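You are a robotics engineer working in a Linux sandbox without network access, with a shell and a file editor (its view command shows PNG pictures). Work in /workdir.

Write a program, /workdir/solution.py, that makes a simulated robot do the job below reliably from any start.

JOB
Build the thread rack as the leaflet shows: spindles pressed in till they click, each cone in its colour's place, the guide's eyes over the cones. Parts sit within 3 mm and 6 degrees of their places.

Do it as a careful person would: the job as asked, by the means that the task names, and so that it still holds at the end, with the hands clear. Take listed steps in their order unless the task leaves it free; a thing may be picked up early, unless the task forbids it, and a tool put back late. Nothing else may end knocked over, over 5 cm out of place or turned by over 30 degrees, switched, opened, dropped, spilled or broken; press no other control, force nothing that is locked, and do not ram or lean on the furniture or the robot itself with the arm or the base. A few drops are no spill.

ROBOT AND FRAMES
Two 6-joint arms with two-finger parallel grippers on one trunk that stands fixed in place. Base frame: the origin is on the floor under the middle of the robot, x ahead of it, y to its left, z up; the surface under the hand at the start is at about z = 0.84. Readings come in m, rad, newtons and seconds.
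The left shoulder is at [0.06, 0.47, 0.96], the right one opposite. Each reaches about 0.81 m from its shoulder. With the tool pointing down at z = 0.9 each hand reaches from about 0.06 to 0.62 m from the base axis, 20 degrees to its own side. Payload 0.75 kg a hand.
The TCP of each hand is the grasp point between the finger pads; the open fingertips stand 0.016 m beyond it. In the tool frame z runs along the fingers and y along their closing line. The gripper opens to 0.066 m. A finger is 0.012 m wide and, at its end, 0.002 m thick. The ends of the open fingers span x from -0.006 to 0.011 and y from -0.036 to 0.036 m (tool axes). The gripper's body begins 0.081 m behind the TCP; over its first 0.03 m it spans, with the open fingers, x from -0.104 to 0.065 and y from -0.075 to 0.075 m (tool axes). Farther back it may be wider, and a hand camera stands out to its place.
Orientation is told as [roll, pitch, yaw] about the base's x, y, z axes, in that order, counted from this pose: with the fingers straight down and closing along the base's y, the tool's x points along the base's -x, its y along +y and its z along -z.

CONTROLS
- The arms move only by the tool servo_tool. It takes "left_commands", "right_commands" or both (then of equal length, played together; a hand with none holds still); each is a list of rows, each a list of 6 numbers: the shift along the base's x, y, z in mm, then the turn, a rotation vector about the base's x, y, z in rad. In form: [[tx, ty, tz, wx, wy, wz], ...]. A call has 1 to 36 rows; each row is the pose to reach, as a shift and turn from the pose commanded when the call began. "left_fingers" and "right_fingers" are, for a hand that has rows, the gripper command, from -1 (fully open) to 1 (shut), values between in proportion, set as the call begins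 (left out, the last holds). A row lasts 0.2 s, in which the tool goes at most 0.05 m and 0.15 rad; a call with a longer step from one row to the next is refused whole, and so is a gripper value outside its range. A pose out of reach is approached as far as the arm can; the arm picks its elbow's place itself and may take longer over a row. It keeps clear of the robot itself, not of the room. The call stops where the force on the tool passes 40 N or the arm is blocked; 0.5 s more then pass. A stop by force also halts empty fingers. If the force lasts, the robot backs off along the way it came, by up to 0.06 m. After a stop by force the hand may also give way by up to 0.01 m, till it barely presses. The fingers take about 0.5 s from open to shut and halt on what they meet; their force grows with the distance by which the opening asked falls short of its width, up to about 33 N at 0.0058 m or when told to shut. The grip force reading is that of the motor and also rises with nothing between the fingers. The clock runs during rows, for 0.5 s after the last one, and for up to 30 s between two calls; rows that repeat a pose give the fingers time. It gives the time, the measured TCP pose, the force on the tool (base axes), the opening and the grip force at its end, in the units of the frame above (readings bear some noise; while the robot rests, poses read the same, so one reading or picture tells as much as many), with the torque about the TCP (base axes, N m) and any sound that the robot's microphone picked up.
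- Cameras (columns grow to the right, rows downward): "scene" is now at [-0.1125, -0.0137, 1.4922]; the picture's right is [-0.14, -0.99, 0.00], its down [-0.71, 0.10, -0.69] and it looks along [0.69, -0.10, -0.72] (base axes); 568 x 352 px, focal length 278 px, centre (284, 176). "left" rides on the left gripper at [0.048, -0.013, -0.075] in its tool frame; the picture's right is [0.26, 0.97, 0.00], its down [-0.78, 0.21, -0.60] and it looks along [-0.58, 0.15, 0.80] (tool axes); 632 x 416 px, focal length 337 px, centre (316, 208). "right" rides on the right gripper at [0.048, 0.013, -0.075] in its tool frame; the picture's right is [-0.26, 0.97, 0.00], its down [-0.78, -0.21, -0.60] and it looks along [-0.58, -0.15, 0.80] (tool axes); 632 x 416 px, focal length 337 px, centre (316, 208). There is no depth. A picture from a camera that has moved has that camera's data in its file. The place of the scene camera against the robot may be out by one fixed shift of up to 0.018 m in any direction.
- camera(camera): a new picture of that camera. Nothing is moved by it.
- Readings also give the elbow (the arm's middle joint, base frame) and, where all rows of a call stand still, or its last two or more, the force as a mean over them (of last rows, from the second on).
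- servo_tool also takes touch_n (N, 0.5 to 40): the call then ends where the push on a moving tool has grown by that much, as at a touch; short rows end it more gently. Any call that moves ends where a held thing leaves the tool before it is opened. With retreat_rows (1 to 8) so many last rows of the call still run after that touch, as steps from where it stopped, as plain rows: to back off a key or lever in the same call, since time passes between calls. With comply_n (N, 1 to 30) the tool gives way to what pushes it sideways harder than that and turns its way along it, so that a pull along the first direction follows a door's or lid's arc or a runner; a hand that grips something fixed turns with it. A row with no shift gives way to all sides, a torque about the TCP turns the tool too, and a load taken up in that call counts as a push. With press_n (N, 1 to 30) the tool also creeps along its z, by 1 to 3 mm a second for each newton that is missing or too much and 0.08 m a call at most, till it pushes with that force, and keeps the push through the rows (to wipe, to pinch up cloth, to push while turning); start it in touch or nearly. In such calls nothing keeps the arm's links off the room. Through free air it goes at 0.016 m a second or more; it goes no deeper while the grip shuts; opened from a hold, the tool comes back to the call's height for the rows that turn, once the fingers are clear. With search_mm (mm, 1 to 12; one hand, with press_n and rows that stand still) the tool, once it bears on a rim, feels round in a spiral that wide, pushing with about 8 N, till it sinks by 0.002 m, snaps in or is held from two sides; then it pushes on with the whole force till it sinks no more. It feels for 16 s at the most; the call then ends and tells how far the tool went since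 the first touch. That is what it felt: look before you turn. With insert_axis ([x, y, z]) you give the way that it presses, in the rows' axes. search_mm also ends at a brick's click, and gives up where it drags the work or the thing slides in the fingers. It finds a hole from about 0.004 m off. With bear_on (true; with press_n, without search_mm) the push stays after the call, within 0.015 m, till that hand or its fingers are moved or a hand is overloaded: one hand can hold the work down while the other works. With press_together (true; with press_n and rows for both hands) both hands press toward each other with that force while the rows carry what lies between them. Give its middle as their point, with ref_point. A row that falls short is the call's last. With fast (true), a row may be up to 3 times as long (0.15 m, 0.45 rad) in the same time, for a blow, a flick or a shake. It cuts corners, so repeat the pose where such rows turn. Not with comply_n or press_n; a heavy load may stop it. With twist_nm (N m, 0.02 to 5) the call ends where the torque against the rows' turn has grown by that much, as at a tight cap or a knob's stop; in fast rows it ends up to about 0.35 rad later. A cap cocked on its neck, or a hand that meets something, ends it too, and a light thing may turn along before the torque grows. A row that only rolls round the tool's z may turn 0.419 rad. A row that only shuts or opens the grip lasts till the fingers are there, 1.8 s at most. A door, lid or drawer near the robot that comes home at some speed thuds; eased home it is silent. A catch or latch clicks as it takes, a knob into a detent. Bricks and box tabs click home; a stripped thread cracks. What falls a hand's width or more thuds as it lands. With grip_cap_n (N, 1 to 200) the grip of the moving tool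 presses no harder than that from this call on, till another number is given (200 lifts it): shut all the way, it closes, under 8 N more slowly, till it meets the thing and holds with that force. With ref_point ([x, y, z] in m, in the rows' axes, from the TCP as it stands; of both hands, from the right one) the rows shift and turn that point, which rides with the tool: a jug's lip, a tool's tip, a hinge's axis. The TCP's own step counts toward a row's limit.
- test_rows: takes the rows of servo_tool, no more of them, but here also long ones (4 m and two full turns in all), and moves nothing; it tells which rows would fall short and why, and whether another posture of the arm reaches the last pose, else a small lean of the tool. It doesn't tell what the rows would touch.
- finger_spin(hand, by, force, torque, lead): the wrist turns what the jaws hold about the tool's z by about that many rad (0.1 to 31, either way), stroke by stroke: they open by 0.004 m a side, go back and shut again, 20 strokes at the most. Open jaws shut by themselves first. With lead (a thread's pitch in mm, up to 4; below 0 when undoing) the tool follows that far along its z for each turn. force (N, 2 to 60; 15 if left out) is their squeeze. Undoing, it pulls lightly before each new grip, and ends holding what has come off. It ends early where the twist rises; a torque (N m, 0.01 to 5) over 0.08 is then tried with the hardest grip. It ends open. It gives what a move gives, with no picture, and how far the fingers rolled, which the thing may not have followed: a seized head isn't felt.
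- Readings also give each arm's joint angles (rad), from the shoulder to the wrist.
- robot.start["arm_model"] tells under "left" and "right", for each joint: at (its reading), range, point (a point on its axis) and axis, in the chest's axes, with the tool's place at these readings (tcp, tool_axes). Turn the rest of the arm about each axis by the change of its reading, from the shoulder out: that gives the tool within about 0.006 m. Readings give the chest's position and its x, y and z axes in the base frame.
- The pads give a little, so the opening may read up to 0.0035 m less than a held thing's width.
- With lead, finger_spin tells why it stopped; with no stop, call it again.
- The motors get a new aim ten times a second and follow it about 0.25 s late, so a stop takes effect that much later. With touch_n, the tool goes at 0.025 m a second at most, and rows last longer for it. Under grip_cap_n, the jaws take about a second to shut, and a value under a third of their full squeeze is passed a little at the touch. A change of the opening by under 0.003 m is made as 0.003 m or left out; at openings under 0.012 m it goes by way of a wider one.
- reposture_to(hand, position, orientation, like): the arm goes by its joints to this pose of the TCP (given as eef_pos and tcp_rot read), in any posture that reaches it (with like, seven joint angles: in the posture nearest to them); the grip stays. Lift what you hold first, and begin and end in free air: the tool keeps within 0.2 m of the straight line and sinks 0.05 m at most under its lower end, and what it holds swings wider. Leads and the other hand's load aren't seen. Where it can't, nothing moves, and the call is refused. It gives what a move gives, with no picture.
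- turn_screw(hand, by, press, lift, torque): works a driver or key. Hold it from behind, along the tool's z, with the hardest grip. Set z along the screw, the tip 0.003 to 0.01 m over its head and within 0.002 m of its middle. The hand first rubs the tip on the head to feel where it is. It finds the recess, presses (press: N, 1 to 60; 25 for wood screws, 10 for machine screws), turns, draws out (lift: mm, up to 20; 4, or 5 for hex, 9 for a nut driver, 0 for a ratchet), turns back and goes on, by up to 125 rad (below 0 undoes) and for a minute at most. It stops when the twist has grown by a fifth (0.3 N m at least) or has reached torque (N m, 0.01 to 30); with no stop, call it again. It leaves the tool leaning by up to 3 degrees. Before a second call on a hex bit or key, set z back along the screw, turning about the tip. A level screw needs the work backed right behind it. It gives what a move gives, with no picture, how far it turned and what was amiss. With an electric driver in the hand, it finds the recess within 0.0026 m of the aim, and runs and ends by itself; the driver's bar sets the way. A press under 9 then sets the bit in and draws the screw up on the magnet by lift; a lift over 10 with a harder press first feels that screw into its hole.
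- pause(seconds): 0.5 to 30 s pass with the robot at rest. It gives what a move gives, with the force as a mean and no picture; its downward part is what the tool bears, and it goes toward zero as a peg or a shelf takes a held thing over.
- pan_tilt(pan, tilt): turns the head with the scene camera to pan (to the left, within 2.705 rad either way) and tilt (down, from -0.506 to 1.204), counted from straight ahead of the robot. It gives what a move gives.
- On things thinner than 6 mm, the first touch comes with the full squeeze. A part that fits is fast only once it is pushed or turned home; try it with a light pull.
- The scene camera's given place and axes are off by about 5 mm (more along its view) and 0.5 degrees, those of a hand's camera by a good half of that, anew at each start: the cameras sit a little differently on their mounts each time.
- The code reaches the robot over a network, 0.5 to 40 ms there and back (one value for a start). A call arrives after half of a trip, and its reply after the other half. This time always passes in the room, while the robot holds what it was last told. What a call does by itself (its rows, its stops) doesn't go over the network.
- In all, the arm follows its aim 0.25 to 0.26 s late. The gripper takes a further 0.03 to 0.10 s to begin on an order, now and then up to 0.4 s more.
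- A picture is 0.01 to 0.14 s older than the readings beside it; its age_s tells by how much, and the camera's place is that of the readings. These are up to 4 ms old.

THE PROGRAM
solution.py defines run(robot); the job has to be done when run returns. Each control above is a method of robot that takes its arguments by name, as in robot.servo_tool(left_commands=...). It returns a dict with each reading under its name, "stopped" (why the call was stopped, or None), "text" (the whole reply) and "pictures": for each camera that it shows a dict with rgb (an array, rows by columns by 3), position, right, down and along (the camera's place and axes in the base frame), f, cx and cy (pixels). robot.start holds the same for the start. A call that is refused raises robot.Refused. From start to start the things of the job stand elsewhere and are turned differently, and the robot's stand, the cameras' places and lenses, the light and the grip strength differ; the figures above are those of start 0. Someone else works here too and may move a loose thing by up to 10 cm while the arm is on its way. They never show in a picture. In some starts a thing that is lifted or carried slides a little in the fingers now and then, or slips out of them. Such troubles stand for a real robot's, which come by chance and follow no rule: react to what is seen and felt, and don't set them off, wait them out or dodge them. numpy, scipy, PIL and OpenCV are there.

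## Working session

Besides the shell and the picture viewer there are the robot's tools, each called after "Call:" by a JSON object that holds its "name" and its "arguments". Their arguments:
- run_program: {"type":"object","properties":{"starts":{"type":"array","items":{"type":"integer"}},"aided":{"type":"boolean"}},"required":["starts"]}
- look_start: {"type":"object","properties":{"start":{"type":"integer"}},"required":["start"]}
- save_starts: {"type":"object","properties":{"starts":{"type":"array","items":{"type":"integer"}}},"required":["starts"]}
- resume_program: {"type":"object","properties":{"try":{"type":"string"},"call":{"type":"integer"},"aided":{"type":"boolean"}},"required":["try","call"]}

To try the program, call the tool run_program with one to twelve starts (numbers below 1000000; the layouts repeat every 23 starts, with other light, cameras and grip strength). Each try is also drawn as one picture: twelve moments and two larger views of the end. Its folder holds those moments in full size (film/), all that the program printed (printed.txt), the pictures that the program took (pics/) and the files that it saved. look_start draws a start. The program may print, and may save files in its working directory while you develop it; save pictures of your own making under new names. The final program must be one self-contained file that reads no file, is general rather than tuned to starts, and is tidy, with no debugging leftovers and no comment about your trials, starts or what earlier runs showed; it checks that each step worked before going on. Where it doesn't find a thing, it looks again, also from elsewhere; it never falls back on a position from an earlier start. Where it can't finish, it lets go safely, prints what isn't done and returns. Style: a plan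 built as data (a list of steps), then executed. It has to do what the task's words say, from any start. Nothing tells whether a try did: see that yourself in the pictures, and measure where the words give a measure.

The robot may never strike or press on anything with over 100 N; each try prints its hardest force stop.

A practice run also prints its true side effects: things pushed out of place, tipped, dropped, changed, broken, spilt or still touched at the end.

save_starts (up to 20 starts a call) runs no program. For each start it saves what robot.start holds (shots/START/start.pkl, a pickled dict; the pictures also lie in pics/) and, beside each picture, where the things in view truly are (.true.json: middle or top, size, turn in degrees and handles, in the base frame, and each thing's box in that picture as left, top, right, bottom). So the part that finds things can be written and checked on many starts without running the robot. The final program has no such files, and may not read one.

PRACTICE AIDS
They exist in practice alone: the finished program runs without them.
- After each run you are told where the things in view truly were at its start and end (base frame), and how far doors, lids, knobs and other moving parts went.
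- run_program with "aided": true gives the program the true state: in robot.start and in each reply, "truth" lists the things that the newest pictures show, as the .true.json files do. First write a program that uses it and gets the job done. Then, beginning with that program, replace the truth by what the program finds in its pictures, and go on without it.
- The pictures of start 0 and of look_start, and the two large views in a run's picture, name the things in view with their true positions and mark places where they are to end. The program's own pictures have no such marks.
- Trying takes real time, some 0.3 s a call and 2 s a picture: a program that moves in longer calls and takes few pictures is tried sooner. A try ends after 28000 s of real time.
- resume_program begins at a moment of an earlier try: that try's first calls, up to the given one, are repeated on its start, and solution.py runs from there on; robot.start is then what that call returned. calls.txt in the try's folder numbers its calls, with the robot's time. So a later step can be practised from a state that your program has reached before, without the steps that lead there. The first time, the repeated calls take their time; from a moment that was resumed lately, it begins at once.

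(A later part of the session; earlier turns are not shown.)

```bash
cd /workdir; ls; wc -l src/*.py dev/*.py; cat build.py
```

```text
bak
build.py
dev
mont.py
ov.py
pics
runs
shots
solution.py
src
start0
v
zoom.py
   121 src/a_geo.py
   162 src/b_solids.py
   148 src/c_kit.py
    79 src/d_belief.py
   333 src/e_vision.py
   192 src/f_arm.py
   161 src/g_cell.py
   265 src/h_lookout.py
   105 src/i_kinds.py
   197 src/j_planner.py
   264 src/k_handler.py
   115 src/l_job.py
     4 dev/a2.py
    12 dev/a3.py
    15 dev/aims.py
    22 dev/ba.py
    46 dev/ba1.py
    49 dev/ba2.py
    49 dev/ba3.py
    20 dev/c1.py
    21 dev/case.py
    17 dev/dbg.py
    29 dev/dims.py
    21 dev/e1.py
    20 dev/e2.py
    26 dev/e3.py
    20 dev/e4.py
    22 dev/e5.py
    10 dev/e6.py
    17 dev/f1.py
    70 dev/f2.py
    11 dev/f3.py
    29 dev/f4.py
    24 dev/f5.py
    99 dev/geo.py
    49 dev/h0.py
    87 dev/hooks.py
    11 dev/ke.py
    32 dev/ke2.py
    40 dev/kin0.py
    31 dev/kp.py
     5 dev/lg.py
    10 dev/lib.py
     8 dev/p1.py
    11 dev/plot.py
    27 dev/replay.py
   125 dev/solids.py
    14 dev/state.py
    17 dev/t1.py
    14 dev/t2.py
    14 dev/t3.py
    12 dev/t4.py
    15 dev/t5.py
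    12 dev/tb.py
    22 dev/tw.py
    16 dev/v1.py
    22 dev/v2.py
    11 dev/v3.py
    13 dev/v4.py
    17 dev/v5.py
    12 dev/v6.py
    34 dev/vis0.py
    15 dev/x1.py
    42 dev/x2.py
     7 dev/x3.py
    14 dev/x4.py
     1 dev/x5.py
    33 dev/x6.py
    11 dev/x7.py
    24 dev/x8.py
  3623 total
#!/usr/bin/env python3
"""build.py [experiment.py [run call]] : final build, or dev build with hooks and an experiment"""
import glob,sys,pickle,base64,zlib
s=''.join(open(f).read().rstrip('\n')+'\n\n\n' for f in sorted(glob.glob('/workdir/src/*.py'))).rstrip('\n')+'\n'
if len(sys.argv)>1:
    s+=open('/workdir/dev/dbg.py').read()+open('/workdir/dev/state.py').read()+open('/workdir/dev/hooks.py').read()
    st=None
    if len(sys.argv)>2:
        st=pickle.load(open(glob.glob(f'/workdir/runs/{sys.argv[2]}/states.pkl')[0],'rb'))[int(sys.argv[3])]
    s+='RESUME=pickle.loads(zlib.decompress(base64.b64decode(%r)))\n'%base64.b64encode(zlib.compress(pickle.dumps(st)))
    s+=open('/workdir/dev/'+sys.argv[1]).read()+'\ndef run(robot): dev_run(robot,body)\n'
open('/workdir/solution.py','w').write(s);compile(s,'solution.py','exec');print(s.count('\n'),'lines')
```

```bash
cd /workdir; cat src/a_geo.py src/b_solids.py src/c_kit.py
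```

```text
"""Builds the thread rack of the leaflet with a two-armed robot."""
import contextlib
import dataclasses
import functools
import itertools
import math

import cv2
import numpy as np
from scipy import ndimage, optimize, spatial
from scipy.spatial.transform import Rotation

# ---------------------------------------------------------------------------
# Poses: 4 x 4 matrices in metres
# ---------------------------------------------------------------------------
MM = 0.001
DEG = math.pi / 180
X, Y, Z = range(3)
UP = np.array([0.0, 0.0, 1.0])
TOOL_DOWN = np.diag([-1.0, 1.0, -1.0])


def turn(vector):
    return cv2.Rodrigues(np.asarray(vector, float))[0]


def turn_of(matrix):
    return Rotation.from_matrix(matrix[:3, :3]).as_rotvec()


def rot(axis, angle):
    """Turn about axis X, Y or Z; an array of angles gives an array of matrices."""
    i, j = (axis + 1) % 3, (axis + 2) % 3
    out = np.zeros(np.shape(angle) + (3, 3))
    out[..., axis, axis] = 1
    out[..., i, i] = out[..., j, j] = np.cos(angle)
    out[..., j, i] = np.sin(angle)
    out[..., i, j] = -out[..., j, i]
    return out


def pose(place=(0, 0, 0), rotation=None):
    out = np.eye(4)
    out[:3, 3] = place
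    if rotation is not None:
        out[:3, :3] = rotation
    return out


def inverse(t):
    return pose(-t[:3, :3].T @ t[:3, 3], t[:3, :3].T)


def apply(t, points):
    return np.asarray(points, float) @ t[:3, :3].T + t[:3, 3]


def moved(t, shift, spin=(0, 0, 0)):
    """The pose shifted, and turned about its own origin, in the outer frame's axes."""
    return pose(t[:3, 3] + shift, turn(spin) @ t[:3, :3])


def lifted(t, height):
    return moved(t, UP * height)


def backed(tool, distance):
    return tool @ pose((0, 0, -distance))


def gap(a, b):
    """Shift and turn that take pose a to pose b."""
    return np.r_[b[:3, 3] - a[:3, 3], turn_of(b[:3, :3] @ a[:3, :3].T)]


def small_move(six):
    return pose(six[:3], turn(six[3:]))


def adjoint(t):
    """Takes a small shift and turn from a pose's own axes to the outer frame."""
    out = np.zeros((6, 6))
    out[:3, :3] = out[3:, 3:] = t[:3, :3]
    out[:3, 3:] = np.cross(t[:3, 3], t[:3, :3].T).T
    return out


def between(a, b, count):
    """Poses on the straight way from a to b, without a."""
    step = gap(a, b) / count
    return [moved(a, step[:3] * i, step[3:] * i) for i in range(1, count + 1)]


def norm(v):
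    return np.sqrt(np.square(v).sum(-1))


def unit(v):
    v = np.asarray(v, float)
    return v / np.maximum(norm(v), 1e-12)[..., None]


def swing(a, b):
    """The shortest turn, as a vector, that takes direction a to direction b."""
    axis = np.cross(a, b)
    return unit(axis) * math.atan2(norm(axis), np.dot(a, b))


def lean(t):
    """Angle between a pose's z axis and the vertical."""
    return math.acos(np.clip(t[2, 2], -1, 1))


def heading(v):
    return math.atan2(v[1], v[0])


def wrap(a, period=2 * math.pi):
    return (a + period / 2) % period - period / 2


# ---------------------------------------------------------------------------
# Solids and the shapes made of them (sizes in mm)
# ---------------------------------------------------------------------------
def thinned(points, spacing):
    return points[np.unique(np.round(points / spacing), axis=0, return_index=True)[1]]


class Hull:
    """A convex solid, given by its corners."""

    def __init__(self, corners):
        self.corners = np.array(corners, float) * MM
        hull = spatial.ConvexHull(self.corners)
        self.planes = np.unique(hull.equations.round(7), axis=0)
        self.faces = self.corners[hull.simplices]

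    def skin(self, spacing):
        """Points all over the surface."""
        points = []
        for face in self.faces:
            n = int(norm(face - face[[1, 2, 0]]).max() / spacing * 2) + 1
            shares = [(i, j, n - i - j) for i in range(n + 1) for j in range(n + 1 - i)]
            points.append(np.array(shares) @ face / n)
        return np.vstack([self.corners, thinned(np.vstack(points), spacing)])

    def distance(self, points):
        return (points @ self.planes[:, :3].T + self.planes[:, 3]).max(1)

    def hides(self, points, eye, margin):
        """Whether the line from each point to the eye passes through the solid."""
        start = points @ self.planes[:, :3].T + self.planes[:, 3] - margin
        rate = (eye - points) @ self.planes[:, :3].T
        cut = -start / np.where(np.abs(rate) < 1e-12, 1e-12, rate)
        entering = rate <= -1e-12
        return (np.where(entering, cut, 0).max(1, initial=0)
                < np.where(entering, 1, cut).min(1, initial=1))


def block(x0, x1, y0, y1, z0, z1):
    return Hull(list(itertools.product((x0, x1), (y0, y1), (z0, z1))))


class Frustum:
    """A cut cone along z, with radius r0 at z0 and r1 at z1, and perhaps a bore."""

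    def __init__(self, z0, r0, z1, r1, bore=0.0, at=(0, 0)):
        self.z0, self.r0, self.z1, self.r1, self.bore = np.array([z0, r0, z1, r1, bore]) * MM
        self.at = np.array([*at, 0.0]) * MM
        self.slope = (self.r1 - self.r0) / (self.z1 - self.z0)
        self.corners = np.vstack([circle(z, r, at, 16)[0] for z, r in ((z0, r0), (z1, r1))])

    def radius(self, z):
        return self.r0 + self.slope * (z - self.z0)

    def skin(self, spacing):
        rings = [(z, self.radius(z)) for z in np.linspace(self.z0, self.z1, int((self.z1 - self.z0) / spacing) + 2)]
        rings += [(z, r) for z in (self.z0, self.z1) for r in np.arange(0, self.radius(z) - spacing / 2, 1.5 * spacing)]
        return np.vstack([circle(z / MM, r / MM, self.at / MM, int(6 * r / spacing) + 4)[0] for z, r in rings])

    def distance(self, points):
        p = points - self.at
        out = norm(p[:, :2]) - self.radius(np.clip(p[:, 2], self.z0, self.z1))
        return np.maximum(out, np.maximum(self.z0 - p[:, 2], p[:, 2] - self.z1))

    def hides(self, points, eye, margin):
        p, ray = points - self.at, eye - points
        rise = np.where(np.abs(ray[:, 2]) < 1e-9, 1e-9, ray[:, 2])
        ends = np.sort([(self.z0 - margin - p[:, 2]) / rise, (self.z1 + margin - p[:, 2]) / rise], axis=0)
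        near, far = np.clip(ends, 0, 1)
        r, growth = self.radius(p[:, 2]) + margin, self.slope * rise
        a = (ray[:, :2] ** 2).sum(1) - growth ** 2
        b = (p[:, :2] * ray[:, :2]).sum(1) - r * growth
        steps = np.array([near, far, np.clip(-b / np.maximum(a, 1e-12), near, far)])
        off_axis = norm(p[:, :2] + steps[..., None] * ray[:, :2])
        inside = (off_axis < r + steps * growth).any(0)
        return (near < far) & inside & (off_axis.max(0) > self.bore - margin)

    def outline(self, eye, count):
        """The two lines along which the side turns away from the eye."""
        e = eye - self.at
        ratio = self.radius(e[2]) / max(math.hypot(e[0], e[1]), 1e-9)
        if abs(ratio) >= 1:
            return []
        angles = heading(e) + np.array([-1, 1]) * math.acos(ratio)
        return [segment(*((self.at + [r * math.cos(a), r * math.sin(a), z]) / MM
                          for z, r in ((self.z0, self.r0), (self.z1, self.r1))), count) for a in angles]


class Ball:
    def __init__(self, r):
        self.r = r * MM
        self.corners = np.vstack([np.eye(3), -np.eye(3)]) * self.r

    def distance(self, points):
        return norm(points) - self.r

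    def hides(self, points, eye, margin):
        ray = eye - points
        nearest = np.clip(-(points * ray).sum(1) / (ray ** 2).sum(1), 0, 1)
        return norm(points + nearest[:, None] * ray) < self.r + margin


def segment(a, b, count=None):
    """Points on a straight edge, and its direction at each."""
    a, b = np.array(a, float), np.array(b, float)
    count = count or int(np.clip(norm(b - a) / 1.5, 5, 60))
    share = (np.arange(count) + 1) / (count + 1)
    return (a + share[:, None] * (b - a)) * MM, np.tile(unit(b - a), (count, 1))


def circle(z, r, at=(0, 0), count=None):
    count = count or int(np.clip(r * 4, 24, 72))
    a = np.arange(count) * 2 * math.pi / count
    points = np.c_[at[0] + r * np.cos(a), at[1] + r * np.sin(a), np.full(count, z)]
    return points * MM, np.c_[-np.sin(a), np.cos(a), np.zeros(count)]


def rectangle(x0, x1, y0, y1, z):
    corners = [(x0, y0, z), (x1, y0, z), (x1, y1, z), (x0, y1, z)]
    return [segment(corners[i - 1], corners[i]) for i in range(4)]


def uprights(x0, x1, y0, y1, z0, z1):
    return [segment((x, y, z0), (x, y, z1)) for x in (x0, x1) for y in (y0, y1)]


def block_edges(x0, x1, y0, y1, z0, z1):
    return rectangle(x0, x1, y0, y1, z0) + rectangle(x0, x1, y0, y1, z1) + uprights(x0, x1, y0, y1, z0, z1)


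class Shape:
    """A kind of thing: its solids, its sharp edges, and the round sides that show an outline."""

    def __init__(self, solids, edges=(), sides=()):
        self.solids, self.edges, self.sides = solids, list(edges), sides
        self.corners = np.vstack([s.corners for s in solids])
        self.middle = (self.corners.min(0) + self.corners.max(0)) / 2
        self.size = norm(self.corners - self.middle).max()
        self.height = self.corners[:, Z].max()

    def skin(self):
        return np.vstack([s.skin(7 * MM) for s in self.solids])

    def contour(self, eye):
        """Points, directions and edge numbers of all that may show as an edge from the eye."""
        lines = list(self.edges)
        for side in self.sides:
            lines += side.outline(eye, int(np.clip((side.z1 - side.z0) / (2 * MM), 4, 40)))
        return (np.vstack([p for p, _ in lines]), np.vstack([d for _, d in lines]),
                np.concatenate([np.full(len(p), i) for i, (p, _) in enumerate(lines)]))

    def hides(self, points, eye, margin):
        hidden = np.zeros(len(points), bool)
        ray, offset = unit(eye - points), self.middle - points
        near = (offset ** 2).sum(1) - (offset * ray).sum(1) ** 2 < (self.size + abs(margin) * 2) ** 2
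        if near.any():
            hidden[near] = np.any([s.hides(points[near], eye, margin) for s in self.solids], axis=0)
        return hidden

    def distance(self, points):
        return np.min([s.distance(points) for s in self.solids], axis=0)
# ---------------------------------------------------------------------------
# The kit. Each shape has its origin in the middle of its foot.
# ---------------------------------------------------------------------------
TABLE = 0.84
BOARD_TOP = TABLE + 11 * MM
BOARD_HALF = np.array([150, 360]) * MM
TABLE_AREA = np.array([[-210, -600], [280, 600]]) * MM
STAND_PLACES = [(-95, 180), (0, 180), (95, 180)]
MAST_BLOCK_PLACE = (50, 325)
BASE_TOP = 18
HOLE_PLACES = {"left": (-22, 85), "middle": (-22, 0), "right": (-22, -85)}
SOCKET_PLACE = (42, 0)


def round_shape(solids, rims):
    return Shape(solids, [circle(z, r) for z, r in rims], solids)


def make_base():
    slab = (-60, 60, -125, 125, 0, BASE_TOP)
    x = SOCKET_PLACE[0]
    socket = (x - 13.7, x + 13.7, -13.7, 13.7, BASE_TOP, 44)
    edges = block_edges(*slab) + block_edges(*socket) + rectangle(x - 6.6, x + 6.6, -6.6, 6.6, 44)
    return Shape([block(*slab), block(*socket)], edges + [circle(BASE_TOP, 5.35, at) for at in HOLE_PLACES.values()])


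def make_guide():
    hub, bar = (-10.7, 10.7, -10.7, 10.7, 0, 21.7), (-4.5, 4.5, -91.3, 91.3, 0.5, 11.5)
    solids, edges = [block(*hub), block(*bar)], block_edges(*hub) + block_edges(*bar)
    for _, y in HOLE_PLACES.values():
        solids += [Frustum(1.5, 8.4, 4.5, 8.4, 5, (-64, y)), block(-56, -4.5, y - 1.3, y + 1.3, 1.7, 4.3)]
        edges += [circle(3, 8.9, (-64, y)), circle(3, 4.6, (-64, y))]
    return Shape(solids, edges)


BOARD = Shape([block(-150, 150, -360, 360, -11, 0)], rectangle(-148.3, 148.3, -358.3, 358.3, 0))
TABLE_TOP = Shape([block(-212, 470, -610, 610, -100, -11)])
STAND = round_shape([Frustum(0, 13.9, 19.5, 13.9)], [(0, 13.9), (19.5, 13.9)])
MAST_BLOCK = Shape([block(-20, 20, -20, 20, 0, 29.5)], block_edges(-20, 20, -20, 20, 0, 29.5))
LEAFLET = Shape([block(-60, 60, -170, 170, 0, 280)])
BASE = make_base()
GUIDE = make_guide()
SPINDLE = round_shape([Frustum(0, 5, 84, 5), Frustum(84, 5, 90, 3.4)], [(0, 5), (84, 5), (90, 3.4)])
PAD = round_shape([Frustum(0, 27.9, 9, 27.9, 5.6)], [(0, 27.9), (9, 27.9), (9, 5.6), (0, 5.6)])
HOLDER = round_shape([Frustum(0, 18.9, 36, 14.5, 5.55)], [(0, 18.9), (36, 14.5), (36, 5.55), (0, 5.55)])
CONE = round_shape([Frustum(0, 23.5, 9.5, 22.4), Frustum(9.5, 27.7, 97, 19), Frustum(97, 10.3, 106, 9.5, 6.9)],
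                   [(0, 23.5), (9.5, 27.7), (97, 19), (97, 10.3), (106, 9.5), (106, 6.9), (0, 20.9)])
MAST = Shape([block(-6, 6, -6, 6, 0, 196), block(-4.5, 4.5, -4.5, 4.5, 196, 200)],
             block_edges(-6, 6, -6, 6, 0, 196) + rectangle(-4.5, 4.5, -4.5, 4.5, 200))

# ---------------------------------------------------------------------------
# The robot's build
# ---------------------------------------------------------------------------
SIDES = {"left": 1, "right": -1}
SHOULDER = np.array([0.06, 0.47, 0.96])
UPPER_ARM, FOREARM, HAND = np.array([0.06, 0.0, 0.3]), 0.3, 0.1997
WRIST_TO_TOOL = rot(Y, math.pi / 2)
LOWEST = np.array([-2.0, -1.5, 0.42, -2.97, 0.14, -2.97])
HIGHEST = np.array([2.0, 1.15, 2.7, 2.97, 2.1, 2.97])
WIDEST = 66 * MM
DECK = Shape([block(-200, 220, -700, 700, 600, 835)])
CAMERA_AXES = np.array([[-0.2562, 0.9666, 0], [-0.7758, -0.2056, -0.5965], [-0.5766, -0.1528, 0.8026]]).T


def make_finger(side):
    """One finger in the tool's axes, with the gripper shut."""
    def mirrored(points):
        return [(x, side * y, z) for x, y, z in points]

    a, b, inner, lower, outer = mirrored([(9.54, 0.32, 16.35), (-0.56, -0.05, 15.44), (18.75, 5.7, -35),
                                          (-18.54, 4.93, -35), (20.12, 21.91, -35)])
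    blade = [a, b, inner, lower, outer] + mirrored([(-0.5, 1.5, 15.4), (-18.5, 21.9, -35)])
    root = mirrored((x, y, z) for x, z in ((19, -35), (27.5, -45), (28.8, -52), (24, -59), (-18.5, -35), (-24, -59))
                    for y in (1.6 - 0.1 * z, 7 - 0.43 * z))
    slide = mirrored(itertools.product((-22, 20), (3, 34), (-59, -83)))
    return Shape([Hull(blade), Hull(root), Hull(slide)], [segment(a, b, 6), segment(b, lower), segment(a, outer)])


FINGERS = {side: make_finger(side) for side in (1, -1)}
PALM = Shape([block(-30, 26, -75, 75, -111, -83), block(-30, 30, -30, 30, -175, -111),
              Hull([(x, y, z) for y in (-23, 23) for x, z in ((-102, -95), (-112, -117), (-100, -135), (-70, -150),
                                                               (-30, -150), (-30, -111))])])
CAMERA_CASES = {side: Shape([block(26, 67, -side * 27, -side * 2, -102, -74)]) for side in (1, -1)}
LIMB_SHARES = np.array([0, 0.3, 0.55, 0.8, 1, 1.2, 1.35, 1.5, 1.65, 1.78, 1.9, 2, 2.2])
LIMB_WEIGHTS = np.clip(1 - np.abs(LIMB_SHARES[:, None] - np.arange(4)), 0, 1)
LIMB_BALLS = [Shape([Ball(r)]) for r in (90, 60, 60, 65, 70, 55, 40, 40, 45, 55, 55, 50, 45)]


def camera_mount(side):
    """Where a hand's camera is meant to sit, in the tool's axes."""
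    mirror = np.diag([1, -side, 1])
    axes = Rotation.from_matrix(mirror @ CAMERA_AXES @ np.diag([-side, 1, 1])).as_matrix()
    return pose((0.048, -side * 0.013, -0.075), axes)


def links(shoulder, q):
    """For joint angles (..., 6): the tool's pose, the joints' axes, and shoulder, elbow, wrist and TCP."""
    q = np.asarray(q, float)
    upper = rot(Z, q[..., 0]) @ rot(Y, q[..., 1])
    fore = upper @ rot(Y, q[..., 2] - math.pi / 2) @ rot(X, q[..., 3])
    hand = fore @ rot(Y, q[..., 4]) @ rot(X, q[..., 5])
    elbow = shoulder + upper @ UPPER_ARM
    wrist = elbow + fore[..., X] * FOREARM
    tool = np.zeros(q.shape[:-1] + (4, 4))
    tool[..., :3, :3], tool[..., :3, 3], tool[..., 3, 3] = hand @ WRIST_TO_TOOL, wrist + hand[..., X] * HAND, 1
    zero = np.zeros_like(elbow)
    axes = np.stack([zero + UP, upper[..., Y], upper[..., Y], fore[..., X], fore[..., Y], hand[..., X]], -2)
    return tool, axes, np.stack([zero + shoulder, elbow, wrist, tool[..., :3, 3]], -2)


def joint_angles(shoulder, tool):
    """Joint angles for tool poses (..., 4, 4), elbow up; a pose out of reach gets a straight arm."""
    wrist = tool[..., :3, 3] - HAND * tool[..., :3, Z] - shoulder
    upper, crook, span = norm(UPPER_ARM), math.atan2(UPPER_ARM[X], UPPER_ARM[Z]), norm(wrist)
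    bend = np.arccos(np.clip((span ** 2 - upper ** 2 - FOREARM ** 2) / (2 * upper * FOREARM), -1, 1))
    rise = np.arcsin(wrist[..., Z] / span) + np.arctan2(FOREARM * np.sin(bend), upper + FOREARM * np.cos(bend))
    waist = np.arctan2(wrist[..., Y], wrist[..., X])
    m = np.swapaxes(rot(Z, waist) @ rot(Y, bend - rise), -1, -2) @ tool[..., :3, :3] @ WRIST_TO_TOOL.T
    return np.stack([waist, math.pi / 2 - crook - rise, bend + crook, np.arctan2(m[..., 1, 0], -m[..., 2, 0]),
                     np.arccos(np.clip(m[..., 0, 0], -1, 1)), np.arctan2(m[..., 0, 1], m[..., 0, 2])], -1)


def joint_twists(shoulder, q):
    """Shift (of the origin) and turn that one radian of each joint gives: (..., 6 joints, 6)."""
    _, axes, points = links(shoulder, q)
    return np.concatenate([np.cross(points[..., [0, 0, 1, 2, 2, 2], :], axes), axes], -1)


def weight_torques(shoulder, q):
    """Torque of the arm's own weight about each joint, in N m."""
    tool, _, points = links(shoulder, q)
    middles = np.stack([0.32 * points[..., 0, :] + 0.68 * points[..., 1, :], points[..., 1:3, :].mean(-2),
                        tool[..., :3, :] @ np.array([-0.008, 0, -0.11, 1])], -2)
    carried = np.array([[0, 0, 0], [1, 1, 1], [0, 1, 1], [0, 0, 1], [0, 0, 1], [0, 0, 1]]) * [7.8, 7.4, 6.4]
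    twists, moments = joint_twists(shoulder, q), carried @ middles
    return twists[..., 4] * moments[..., X] - twists[..., 3] * moments[..., Y] - twists[..., Z] * carried.sum(1)


def joint_room(q):
    """How far the joint nearest to its limit is from it."""
    return np.minimum(q - LOWEST, HIGHEST - q).min(-1)


def grip_axes(azimuth, tilt):
    """The tool's axes with level fingers and the camera on top, leaning from straight down by tilt."""
    return rot(Z, azimuth) @ rot(Y, -tilt) @ np.diag([1.0, -1.0, -1.0])
```

```bash
cd /workdir; cat src/d_belief.py src/e_vision.py
```

```text
# ---------------------------------------------------------------------------
# What is believed of where things, hands and cameras are: one Kalman filter
# ---------------------------------------------------------------------------
def doubts(shift, spin):
    """Six standard deviations from millimetres and degrees, each given as one number or three."""
    return np.r_[np.broadcast_to(shift, 3) * MM, np.broadcast_to(spin, 3) * DEG]


class Belief:
    def __init__(self):
        self.value, self.cov = np.zeros(0), np.zeros((0, 0))

    def add(self, deviations):
        part = slice(len(self.value), len(self.value) + len(deviations))
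        self.value, self.cov = np.pad(self.value, (0, len(deviations))), np.pad(self.cov, (0, len(deviations)))
        self.cov[part, part] = np.diag(np.square(deviations))
        return part

    def fade(self, part, keep, cov):
        """Keeps only a share of what is known of a part; the rest gives way to cov."""
        self.value[part] *= keep
        self.cov[part, :] *= keep
        self.cov[:, part] *= keep
        self.cov[part, part] += (1 - keep ** 2) * cov


class Body:
    """Something whose pose is an offset from its parent's, with a correction that the belief holds."""
    may_move = False

    def __init__(self, belief, name, shape=None, rim=-0.1 * MM):
        self.belief, self.name, self.shape, self.rim = belief, name, shape, rim
        self.part = belief.add(np.zeros(6))
        self.parent, self.offset, self.missing = None, None, False

    @property
    def pose(self):
        own = self.offset @ small_move(self.belief.value[self.part])
        return self.parent.pose @ own if self.parent else own

    @property
    def known(self):
        return self.offset is not None and not self.missing and (self.parent is None or self.parent.known)

    @property
    def middle(self):
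        return apply(self.pose, self.shape.middle)

    def sway(self):
        """How the body shifts and turns with each number of the belief."""
        out = self.parent.sway() if self.parent else np.zeros((6, len(self.belief.value)))
        out[:, self.part] += adjoint(self.pose)
        return out

    def spread(self, deviations, about):
        axes = np.eye(6) if about is None else adjoint(inverse(self.pose) @ about)
        return axes * np.square(deviations) @ axes.T

    def put(self, where, deviations, parent=None, about=None):
        """Begins anew with this pose, doubted along and about the axes of the pose `about` (or its own)."""
        self.parent, self.offset = parent, inverse(parent.pose) @ where if parent else where
        self.belief.value[self.part], self.missing = 0, False
        self.belief.fade(self.part, 0, self.spread(deviations, about))

    def loosen(self, deviations, about=None):
        self.belief.cov[self.part, self.part] += self.spread(deviations, about)

    def jolt(self):
        """What an unnoticed jolt would add to the belief's covariance."""
        out = np.zeros_like(self.belief.cov)
        out[self.part, self.part] = self.spread(*self.jolt_doubt())
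        return out

    def doubt(self, point, other=None):
        """Covariance of a point of this body, alone or against another body."""
        rates = adjoint(pose(-point))[:3] @ (self.sway() - (other.sway() if other else 0))
        return rates @ self.belief.cov @ rates.T


# ---------------------------------------------------------------------------
# Seeing: the edges of the shapes are fitted to the edges in a picture
# ---------------------------------------------------------------------------
GAMMA = 2.2
DIRECTIONS = 12
NEAR_REACHES = [4, 3, 2, 1.5, 1.2, 1, 1]
FAR_REACHES = [12, 9, 6.5] + NEAR_REACHES
AGREEING = 0.25


@dataclasses.dataclass(frozen=True)
class Tint:
    """A colour as logarithms of red to green, blue to green, and brightness to that of the mat."""
    mean: tuple
    spread: tuple


MAT_TINT = Tint((-0.28, 0.01, 0.0), (0.08, 0.08, 9.0))


def vivid(image):
    grey = image.mean(2, keepdims=True)
    return grey + 1.5 * (image - grey)


def edge_maps(rgb):
    """How much each pixel looks like an edge, for each direction of the edge's normal."""
    image = cv2.GaussianBlur(vivid(rgb), (0, 0), 1.0)
    dx, dy = cv2.Sobel(image, -1, 1, 0) / 8, cv2.Sobel(image, -1, 0, 1) / 8
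    xx, xy, yy = (dx * dx).sum(2), (dx * dy).sum(2), (dy * dy).sum(2)
    angles = np.arange(DIRECTIONS, dtype=np.float32)[:, None, None] * math.pi / DIRECTIONS
    slopes = np.sqrt(np.abs((xx + yy) / 2 + (xx - yy) / 2 * np.cos(2 * angles) + xy * np.sin(2 * angles)))
    excess = np.maximum(slopes - np.roll(slopes, DIRECTIONS // 2, 0), 0)
    return excess / (excess + 3)


def peaks(scores, least, radius, count):
    """(row, column) of the highest scores that lie well apart."""
    scores, found = scores.copy(), []
    while len(found) < count and scores.max() > least:
        found.append(np.unravel_index(scores.argmax(), scores.shape))
        cv2.circle(scores, (int(found[-1][1]), int(found[-1][0])), int(radius), 0, -1)
    return found


def rod_scores(edges, length, width):
    """For each pixel, how well a pair of straight edges runs past it, and the direction of their normal."""
    angles, half = np.arange(4 * DIRECTIONS) * math.pi / DIRECTIONS / 4, int(length / 2 + width)
    across, along = np.indices((2 * half + 1,) * 2)[::-1] - half
    best, direction = np.zeros(edges.shape[1:], np.float32), np.zeros(edges.shape[1:])
    for i, angle in enumerate(angles):
        u, v = np.tensordot(rot(Z, angle)[:2, :2].T, [across, along], 1)
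        lines = [np.maximum(1 - np.abs(u - side * width / 2), 0) * (np.abs(v) < length / 2) for side in (1, -1)]
        score = np.min([cv2.filter2D(edges[round(i / 4) % DIRECTIONS], -1, line / line.sum()) for line in lines], 0)
        best, direction = np.maximum(best, score), np.where(score > best, angle, direction)
    return best, direction


@dataclasses.dataclass
class Trace:
    """The part of a body's contour that a camera should see, in the body's own axes."""
    points: np.ndarray
    directions: np.ndarray
    weights: np.ndarray


class View:
    """One picture and the camera that took it."""

    def __init__(self, picture, camera, arm):
        self.camera, self.arm, self.focal, self.sights = camera, arm, picture["f"], {}
        self.centre = np.array([picture["cx"], picture["cy"]]) - 0.5
        self.rgb = np.asarray(picture["rgb"], np.float32)
        self.size = np.array(self.rgb.shape[1::-1])
        self.light = cv2.GaussianBlur(vivid((self.rgb / 255) ** GAMMA), (0, 0), 0.6)

    def project(self, points):
        local = apply(inverse(self.camera.pose), points)
        return self.centre + self.focal * local[..., :2] / np.maximum(local[..., 2:], 1e-3)

    def shows(self, pixels):
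        return ((pixels > 4) & (pixels < self.size - 5)).all(-1)

    def point_at(self, pixels, height):
        """Where the rays of these pixels meet a level plane."""
        eye = self.camera.pose
        rays = (np.asarray(pixels) - self.centre) / self.focal @ eye[:3, :2].T + eye[:3, Z]
        return eye[:3, 3] + rays * (height - eye[Z, 3]) / np.minimum(rays[..., Z:], -1e-3)

    def rates(self, points):
        """Pixels of some points, their depth, and how the pixels move with a shift and turn of the points."""
        eye = self.camera.pose
        local = apply(inverse(eye), points)
        depth = np.maximum(local[:, Z:], 1e-3)
        slopes = local[:, :2] / depth
        by_shift = (eye[:3, :2].T - slopes[..., None] * eye[:3, Z]) * (self.focal / depth)[..., None]
        by_turn = np.cross(points[:, None], by_shift)
        return self.centre + self.focal * slopes, depth[:, 0], np.concatenate([by_shift, by_turn], -1)

    def lay_out(self, trace, where):
        """Pixels, their normals, depths and rates for a trace at a pose."""
        pixels, depth, rates = self.rates(apply(where, trace.points))
        along = unit(np.einsum("nij,nj->ni", rates[..., :3], trace.directions @ where[:3, :3].T))
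        return pixels, np.c_[-along[:, 1], along[:, 0]], depth, rates

    def trace(self, shape, where, blockers):
        """Works out which edges of a shape show; blockers are (shape, pose, margin)."""
        eye = self.camera.pose[:3, 3]
        points, directions, lines = shape.contour(apply(inverse(where), eye))
        pixels, normals, depth, _ = self.lay_out(Trace(points, directions, None), where)
        shown = np.flatnonzero(self.shows(pixels) & (depth > 0.02))
        for other, place, margin in [(shape, where, -0.05 * MM)] + blockers:
            if len(shown):
                back = inverse(place)
                shown = shown[~other.hides(apply(back @ where, points[shown]), apply(back, eye), margin)]
        shown = shown[np.unique(np.c_[lines[shown], pixels[shown] // 2], axis=0, return_index=True)[1]]
        pixels, normals, lines = pixels[shown], normals[shown], lines[shown]
        apart = pixels[:, None] - pixels
        blurred_together = ((norm(apart) < 12) & (np.abs((apart * normals[:, None]).sum(-1)) < 2.5)
                            & (lines[:, None] != lines) & (np.abs(normals @ normals.T) > 0.9)).any(1)
        weights = np.minimum(1, 5 / np.bincount(lines)[lines]) * np.where(blurred_together, 0.15, 1)
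        return Trace(points[shown], directions[shown], weights)

    def nearest_edges(self, pixels, normals, reach):
        """For each point, the offset of the likeliest edge along its normal, and how clear that edge is."""
        half = int(max(3, 2.5 * reach)) * 2 + 2
        steps = np.arange(-half, half + 1) / 2
        sideways = np.c_[normals[:, 1], -normals[:, 0]]
        profile = 0
        for aside in (-1, 0, 1):
            grid = ((pixels + aside * sideways)[:, None] + steps[:, None] * normals[:, None]).astype(np.float32)
            profile = profile + cv2.remap(self.light, grid, None, cv2.INTER_CUBIC, borderMode=cv2.BORDER_REPLICATE) / 3
        slope = norm(profile[:, 2:] - profile[:, :-2])
        before, here, after, steps = slope[:, :-2], slope[:, 1:-1], slope[:, 2:], steps[2:-2]
        level = np.maximum(profile[:, 2:-2].mean(-1), 0.004)
        strength = here * 255 / GAMMA * level ** (1 / GAMMA - 1)
        score = np.where((here >= before) & (here > after), strength / (strength + 12), 0)
        best = np.arange(len(pixels)), (score * np.exp(-0.5 * (steps / reach) ** 2)).argmax(1)
        bend = np.minimum(before[best] - 2 * here[best] + after[best], -1e-9)
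        offsets = steps[best[1]] + 0.5 * np.clip(0.5 * (before[best] - after[best]) / bend, -0.5, 0.5)
        return offsets, (score[best] > 0) * strength[best] ** 2 / (strength[best] ** 2 + 36)

    def support(self, trace, where):
        """The share of a trace that lies on edges of the picture."""
        if len(trace.points) == 0:
            return 0.0
        offsets, clear = self.nearest_edges(*self.lay_out(trace, where)[:2], 1.5)
        return float(np.mean(np.minimum(1, 1.5 * clear) * np.exp(-0.5 * (offsets / 0.8) ** 2)))

    def edge_maps(self):
        return edge_maps(self.rgb)

    def slide(self, pixels, normals, reach, slack=0):
        """Slides a contour over the picture: the best few (score, shift) within reach."""
        rim = reach + slack
        total, chosen = 0, np.unique(np.linspace(0, len(pixels) - 1, 90).astype(int))
        kinds = np.round(np.arctan2(normals[:, 1], normals[:, 0]) * DIRECTIONS / math.pi).astype(int) % DIRECTIONS
        for pixel, kind in zip(pixels[chosen], kinds[chosen]):
            window = cv2.getRectSubPix(self.edge_maps[kind], (2 * rim + 1,) * 2, tuple(pixel))
            total = total + (cv2.dilate(window, np.ones((2 * slack + 1,) * 2)) if slack else window)
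        total = cv2.GaussianBlur(total / len(chosen), (0, 0), 0.5 + slack / 2)
        total -= np.median(total)
        rows, columns = np.nonzero(total == cv2.dilate(total, np.ones((5, 5))))
        return [(float(total[rows[i], columns[i]]), np.array([columns[i], rows[i]]) - rim)
                for i in np.argsort(-total[rows, columns])[:4]]

    def tints(self):
        red, green, blue = np.moveaxis(np.log(cv2.GaussianBlur(self.rgb, (0, 0), 0.8) + 8), 2, 0)
        tints = np.dstack([red - green, blue - green, (red + green + blue) / 3])
        mat = norm((tints - MAT_TINT.mean) / MAT_TINT.spread) < 1.5
        tints[..., 2] -= np.median(tints[mat, 2]) if mat.mean() > 0.02 else np.percentile(tints[..., 2], 90) - 1
        return tints

    def likeness(self, tint, rows=slice(None), columns=slice(None)):
        return np.exp(-0.5 * (((self.tints[rows, columns] - tint.mean) / tint.spread) ** 2).sum(-1)).astype(np.float32)

    def tinted(self, kind, where):
        """How well the picture's colours suit a thing of this kind at this pose."""
        core = np.vstack([0.6 * s.corners + 0.4 * s.corners.mean(0) for s in kind.shape.solids[kind.coloured]])
        pixels = self.project(apply(where, core))
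        columns, rows = pixels[self.shows(pixels)].round().astype(int).T
        return float(self.likeness(kind.tint, rows, columns).sum() / len(pixels))

    def sees(self, body, needed=0.4):
        support, count = self.sights.get(body, (0, 0))
        return support > needed and count >= 15

    def misses(self, body, needed=0.4):
        support, count = self.sights.get(body, (0, 0))
        return support <= needed and count >= 30


def rough_shifts(view, traces):
    """Finds roughly where each body's contour lies, so that the shifts of all agree with the belief."""
    belief, eye_sway = view.camera.belief, view.camera.sway()
    entries = []
    for body, trace in traces.items():
        if len(trace.points) < 12 or body.shape is BOARD:
            continue
        pixels, normals, _, rates = view.lay_out(trace, body.pose)
        sway, middle = body.sway() - eye_sway, rates.mean(0)
        cov = sway @ belief.cov @ sway.T
        doubt = math.sqrt(np.trace(middle @ cov @ middle.T))
        warp = math.sqrt(np.einsum("nij,jk,nik->", rates - middle, cov, rates - middle) / len(rates))
        found = view.slide(pixels, normals, int(np.clip(3 * doubt + 3, 6, 80)), int(min(warp / 1.5, 4)))
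        worth = 40 * min(1.0, len(pixels) / 40)
        entries.append((body, middle @ sway, 1.5 + warp / 2, [(worth * (s - 0.12), at) for s, at in found]))
    if not entries:
        return {}
    entries.sort(key=lambda entry: -entry[3][0][0])
    rates = np.vstack([entry[1] for entry in entries])
    cov = rates @ belief.cov @ rates.T + np.diag(np.repeat([entry[2] ** 2 for entry in entries], 2))
    beam = [(0.0, {})]
    for i, entry in enumerate(entries):
        beam += [(gain + worth, {**shifts, i: at}) for gain, shifts in beam for worth, at in entry[3] if worth > 0]

        def cost(guess):
            rows = [2 * k + axis for k in guess[1] for axis in (0, 1)]
            shifts = np.ravel(list(guess[1].values()))
            return shifts @ np.linalg.solve(cov[np.ix_(rows, rows)], shifts) / 2 - guess[0]

        beam = sorted(beam, key=cost)[:8]
    return {entries[i][0]: at for i, at in beam[0][1].items()}


@dataclasses.dataclass
class Fit:
    """A state of the belief, what the picture adds to the state before, and (support, points in view) of each body."""
    value: np.ndarray
    cov: np.ndarray
    information: np.ndarray
    pull: np.ndarray
    sights: dict = None

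    def gain_over(self, other):
        return sum((support - other.sights[body][0]) * min(count, other.sights[body][1], 150)
                   for body, (support, count) in self.sights.items())


def posterior(cov, information):
    out = np.linalg.solve(np.eye(len(cov)) + cov @ information, cov)
    return (out + out.T) / 2


class Observation:
    """Refines the belief from one picture. Blockers are (shape, pose, margin) of what is not fitted."""

    def __init__(self, view, bodies, blockers):
        self.view, self.bodies, self.blockers, self.belief = view, bodies, blockers, view.camera.belief
        self.value, self.cov = self.belief.value.copy(), self.belief.cov.copy()

    def traces(self, chosen):
        solids = {body: (body.shape, body.pose, body.rim) for body in self.bodies if body.known}
        return {body: self.view.trace(body.shape, body.pose,
                                      self.blockers + [solid for other, solid in solids.items() if other is not body])
                for body in chosen}

    def fit_edges(self, bodies, shifts, reaches):
        """Moves the belief till the bodies' edges lie on the picture's, first by the shifts, then by the reaches."""
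        view, belief = self.view, self.belief
        for stage, reach in enumerate([None] * bool(shifts) + reaches):
            if stage < 2 or reach in (4, 1.5):
                traces = self.traces(bodies)
            information, pull, eye_sway = np.zeros_like(self.cov), np.zeros_like(self.value), view.camera.sway()
            for body, trace in traces.items():
                if len(trace.points) < 4 or (reach is None and body not in shifts):
                    continue
                pixels, normals, depth, rates = view.lay_out(trace, body.pose)
                if reach is None:
                    offsets, weights = normals @ shifts[body], np.full(len(pixels), 1.5 / len(pixels))
                else:
                    offsets, clear = view.nearest_edges(pixels, normals, reach)
                    noise = (0.4 * reach) ** 2 + (0.3 * MM * view.focal / depth) ** 2
                    weights = trace.weights * clear / (1 + (offsets / (0.5 * reach)) ** 2) / noise
                rows, sway = np.einsum("ni,nij->nj", normals, rates), body.sway() - eye_sway
                information += sway.T @ (rows.T * weights @ rows) @ sway
                pull += sway.T @ (rows.T @ (weights * offsets))
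            pull += information @ (belief.value - self.value)
            cov = posterior(belief.cov, information)
            belief.value = self.value + cov @ pull
        return Fit(belief.value, cov, information, pull)

    def attempt(self, cov, reaches, fresh=(), start=None):
        """One fit, from the belief or from an earlier fit, and once more without the bodies that do not agree."""
        self.belief.value, self.belief.cov = self.value, cov
        if start:
            shifts, chosen = {}, [body for body in self.bodies if start.sights[body][0] > AGREEING]
        else:
            shifts = rough_shifts(self.view, self.traces([body for body in self.bodies if body not in fresh]))
            shifts.update({body: np.zeros(2) for body in fresh})
            chosen = [body for body in self.bodies if body in shifts or body.shape is BOARD]
        for _ in range(2):
            self.belief.value = start.value if start else self.value
            fit = self.fit_edges(chosen, shifts, reaches)
            fit.sights = {body: (self.view.support(trace, body.pose), len(trace.points))
                          for body, trace in self.traces(self.bodies).items()}
            agreeing = [body for body, (support, count) in fit.sights.items() if support > AGREEING and count >= 6]
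            if set(agreeing) == set(chosen):
                break
            chosen = agreeing
        return fit

    def least_doubt(self, fit, jolts):
        """The belief's covariance with only those jolts added that it takes to explain a fit."""
        def surprise(cov):
            return (np.linalg.slogdet(np.eye(len(cov)) + cov @ fit.information)[1]
                    - fit.pull @ posterior(cov, fit.information) @ fit.pull)

        cov = self.cov
        for _ in jolts:
            wider = min((cov + jolt for jolt in jolts), key=surprise)
            if surprise(wider) > surprise(cov) - 4:
                break
            cov = wider
        return cov

    def refine(self, fresh=(), reaches=NEAR_REACHES):
        """The fresh bodies have just been found in this picture. If others fit badly, they or the camera may
        have been jolted. Returns (support, points in view) for each body."""
        fit = self.attempt(self.cov, reaches, fresh)
        poor = [body for body, (support, count) in fit.sights.items()
                if support < 0.78 and count >= 25 and body.may_move and body not in fresh]
        if poor:
            self.belief.value = self.value
            jolts = [body.jolt() for body in poor + [self.view.arm] if body]
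            second = self.attempt(self.cov + sum(jolts), FAR_REACHES, fresh)
            if second.gain_over(fit) > 8:
                second = self.attempt(self.least_doubt(second, jolts), NEAR_REACHES[1:], start=second)
                fit = second if second.gain_over(fit) > 8 else fit
        self.belief.value, self.belief.cov = fit.value.copy(), fit.cov
        return fit.sights
```

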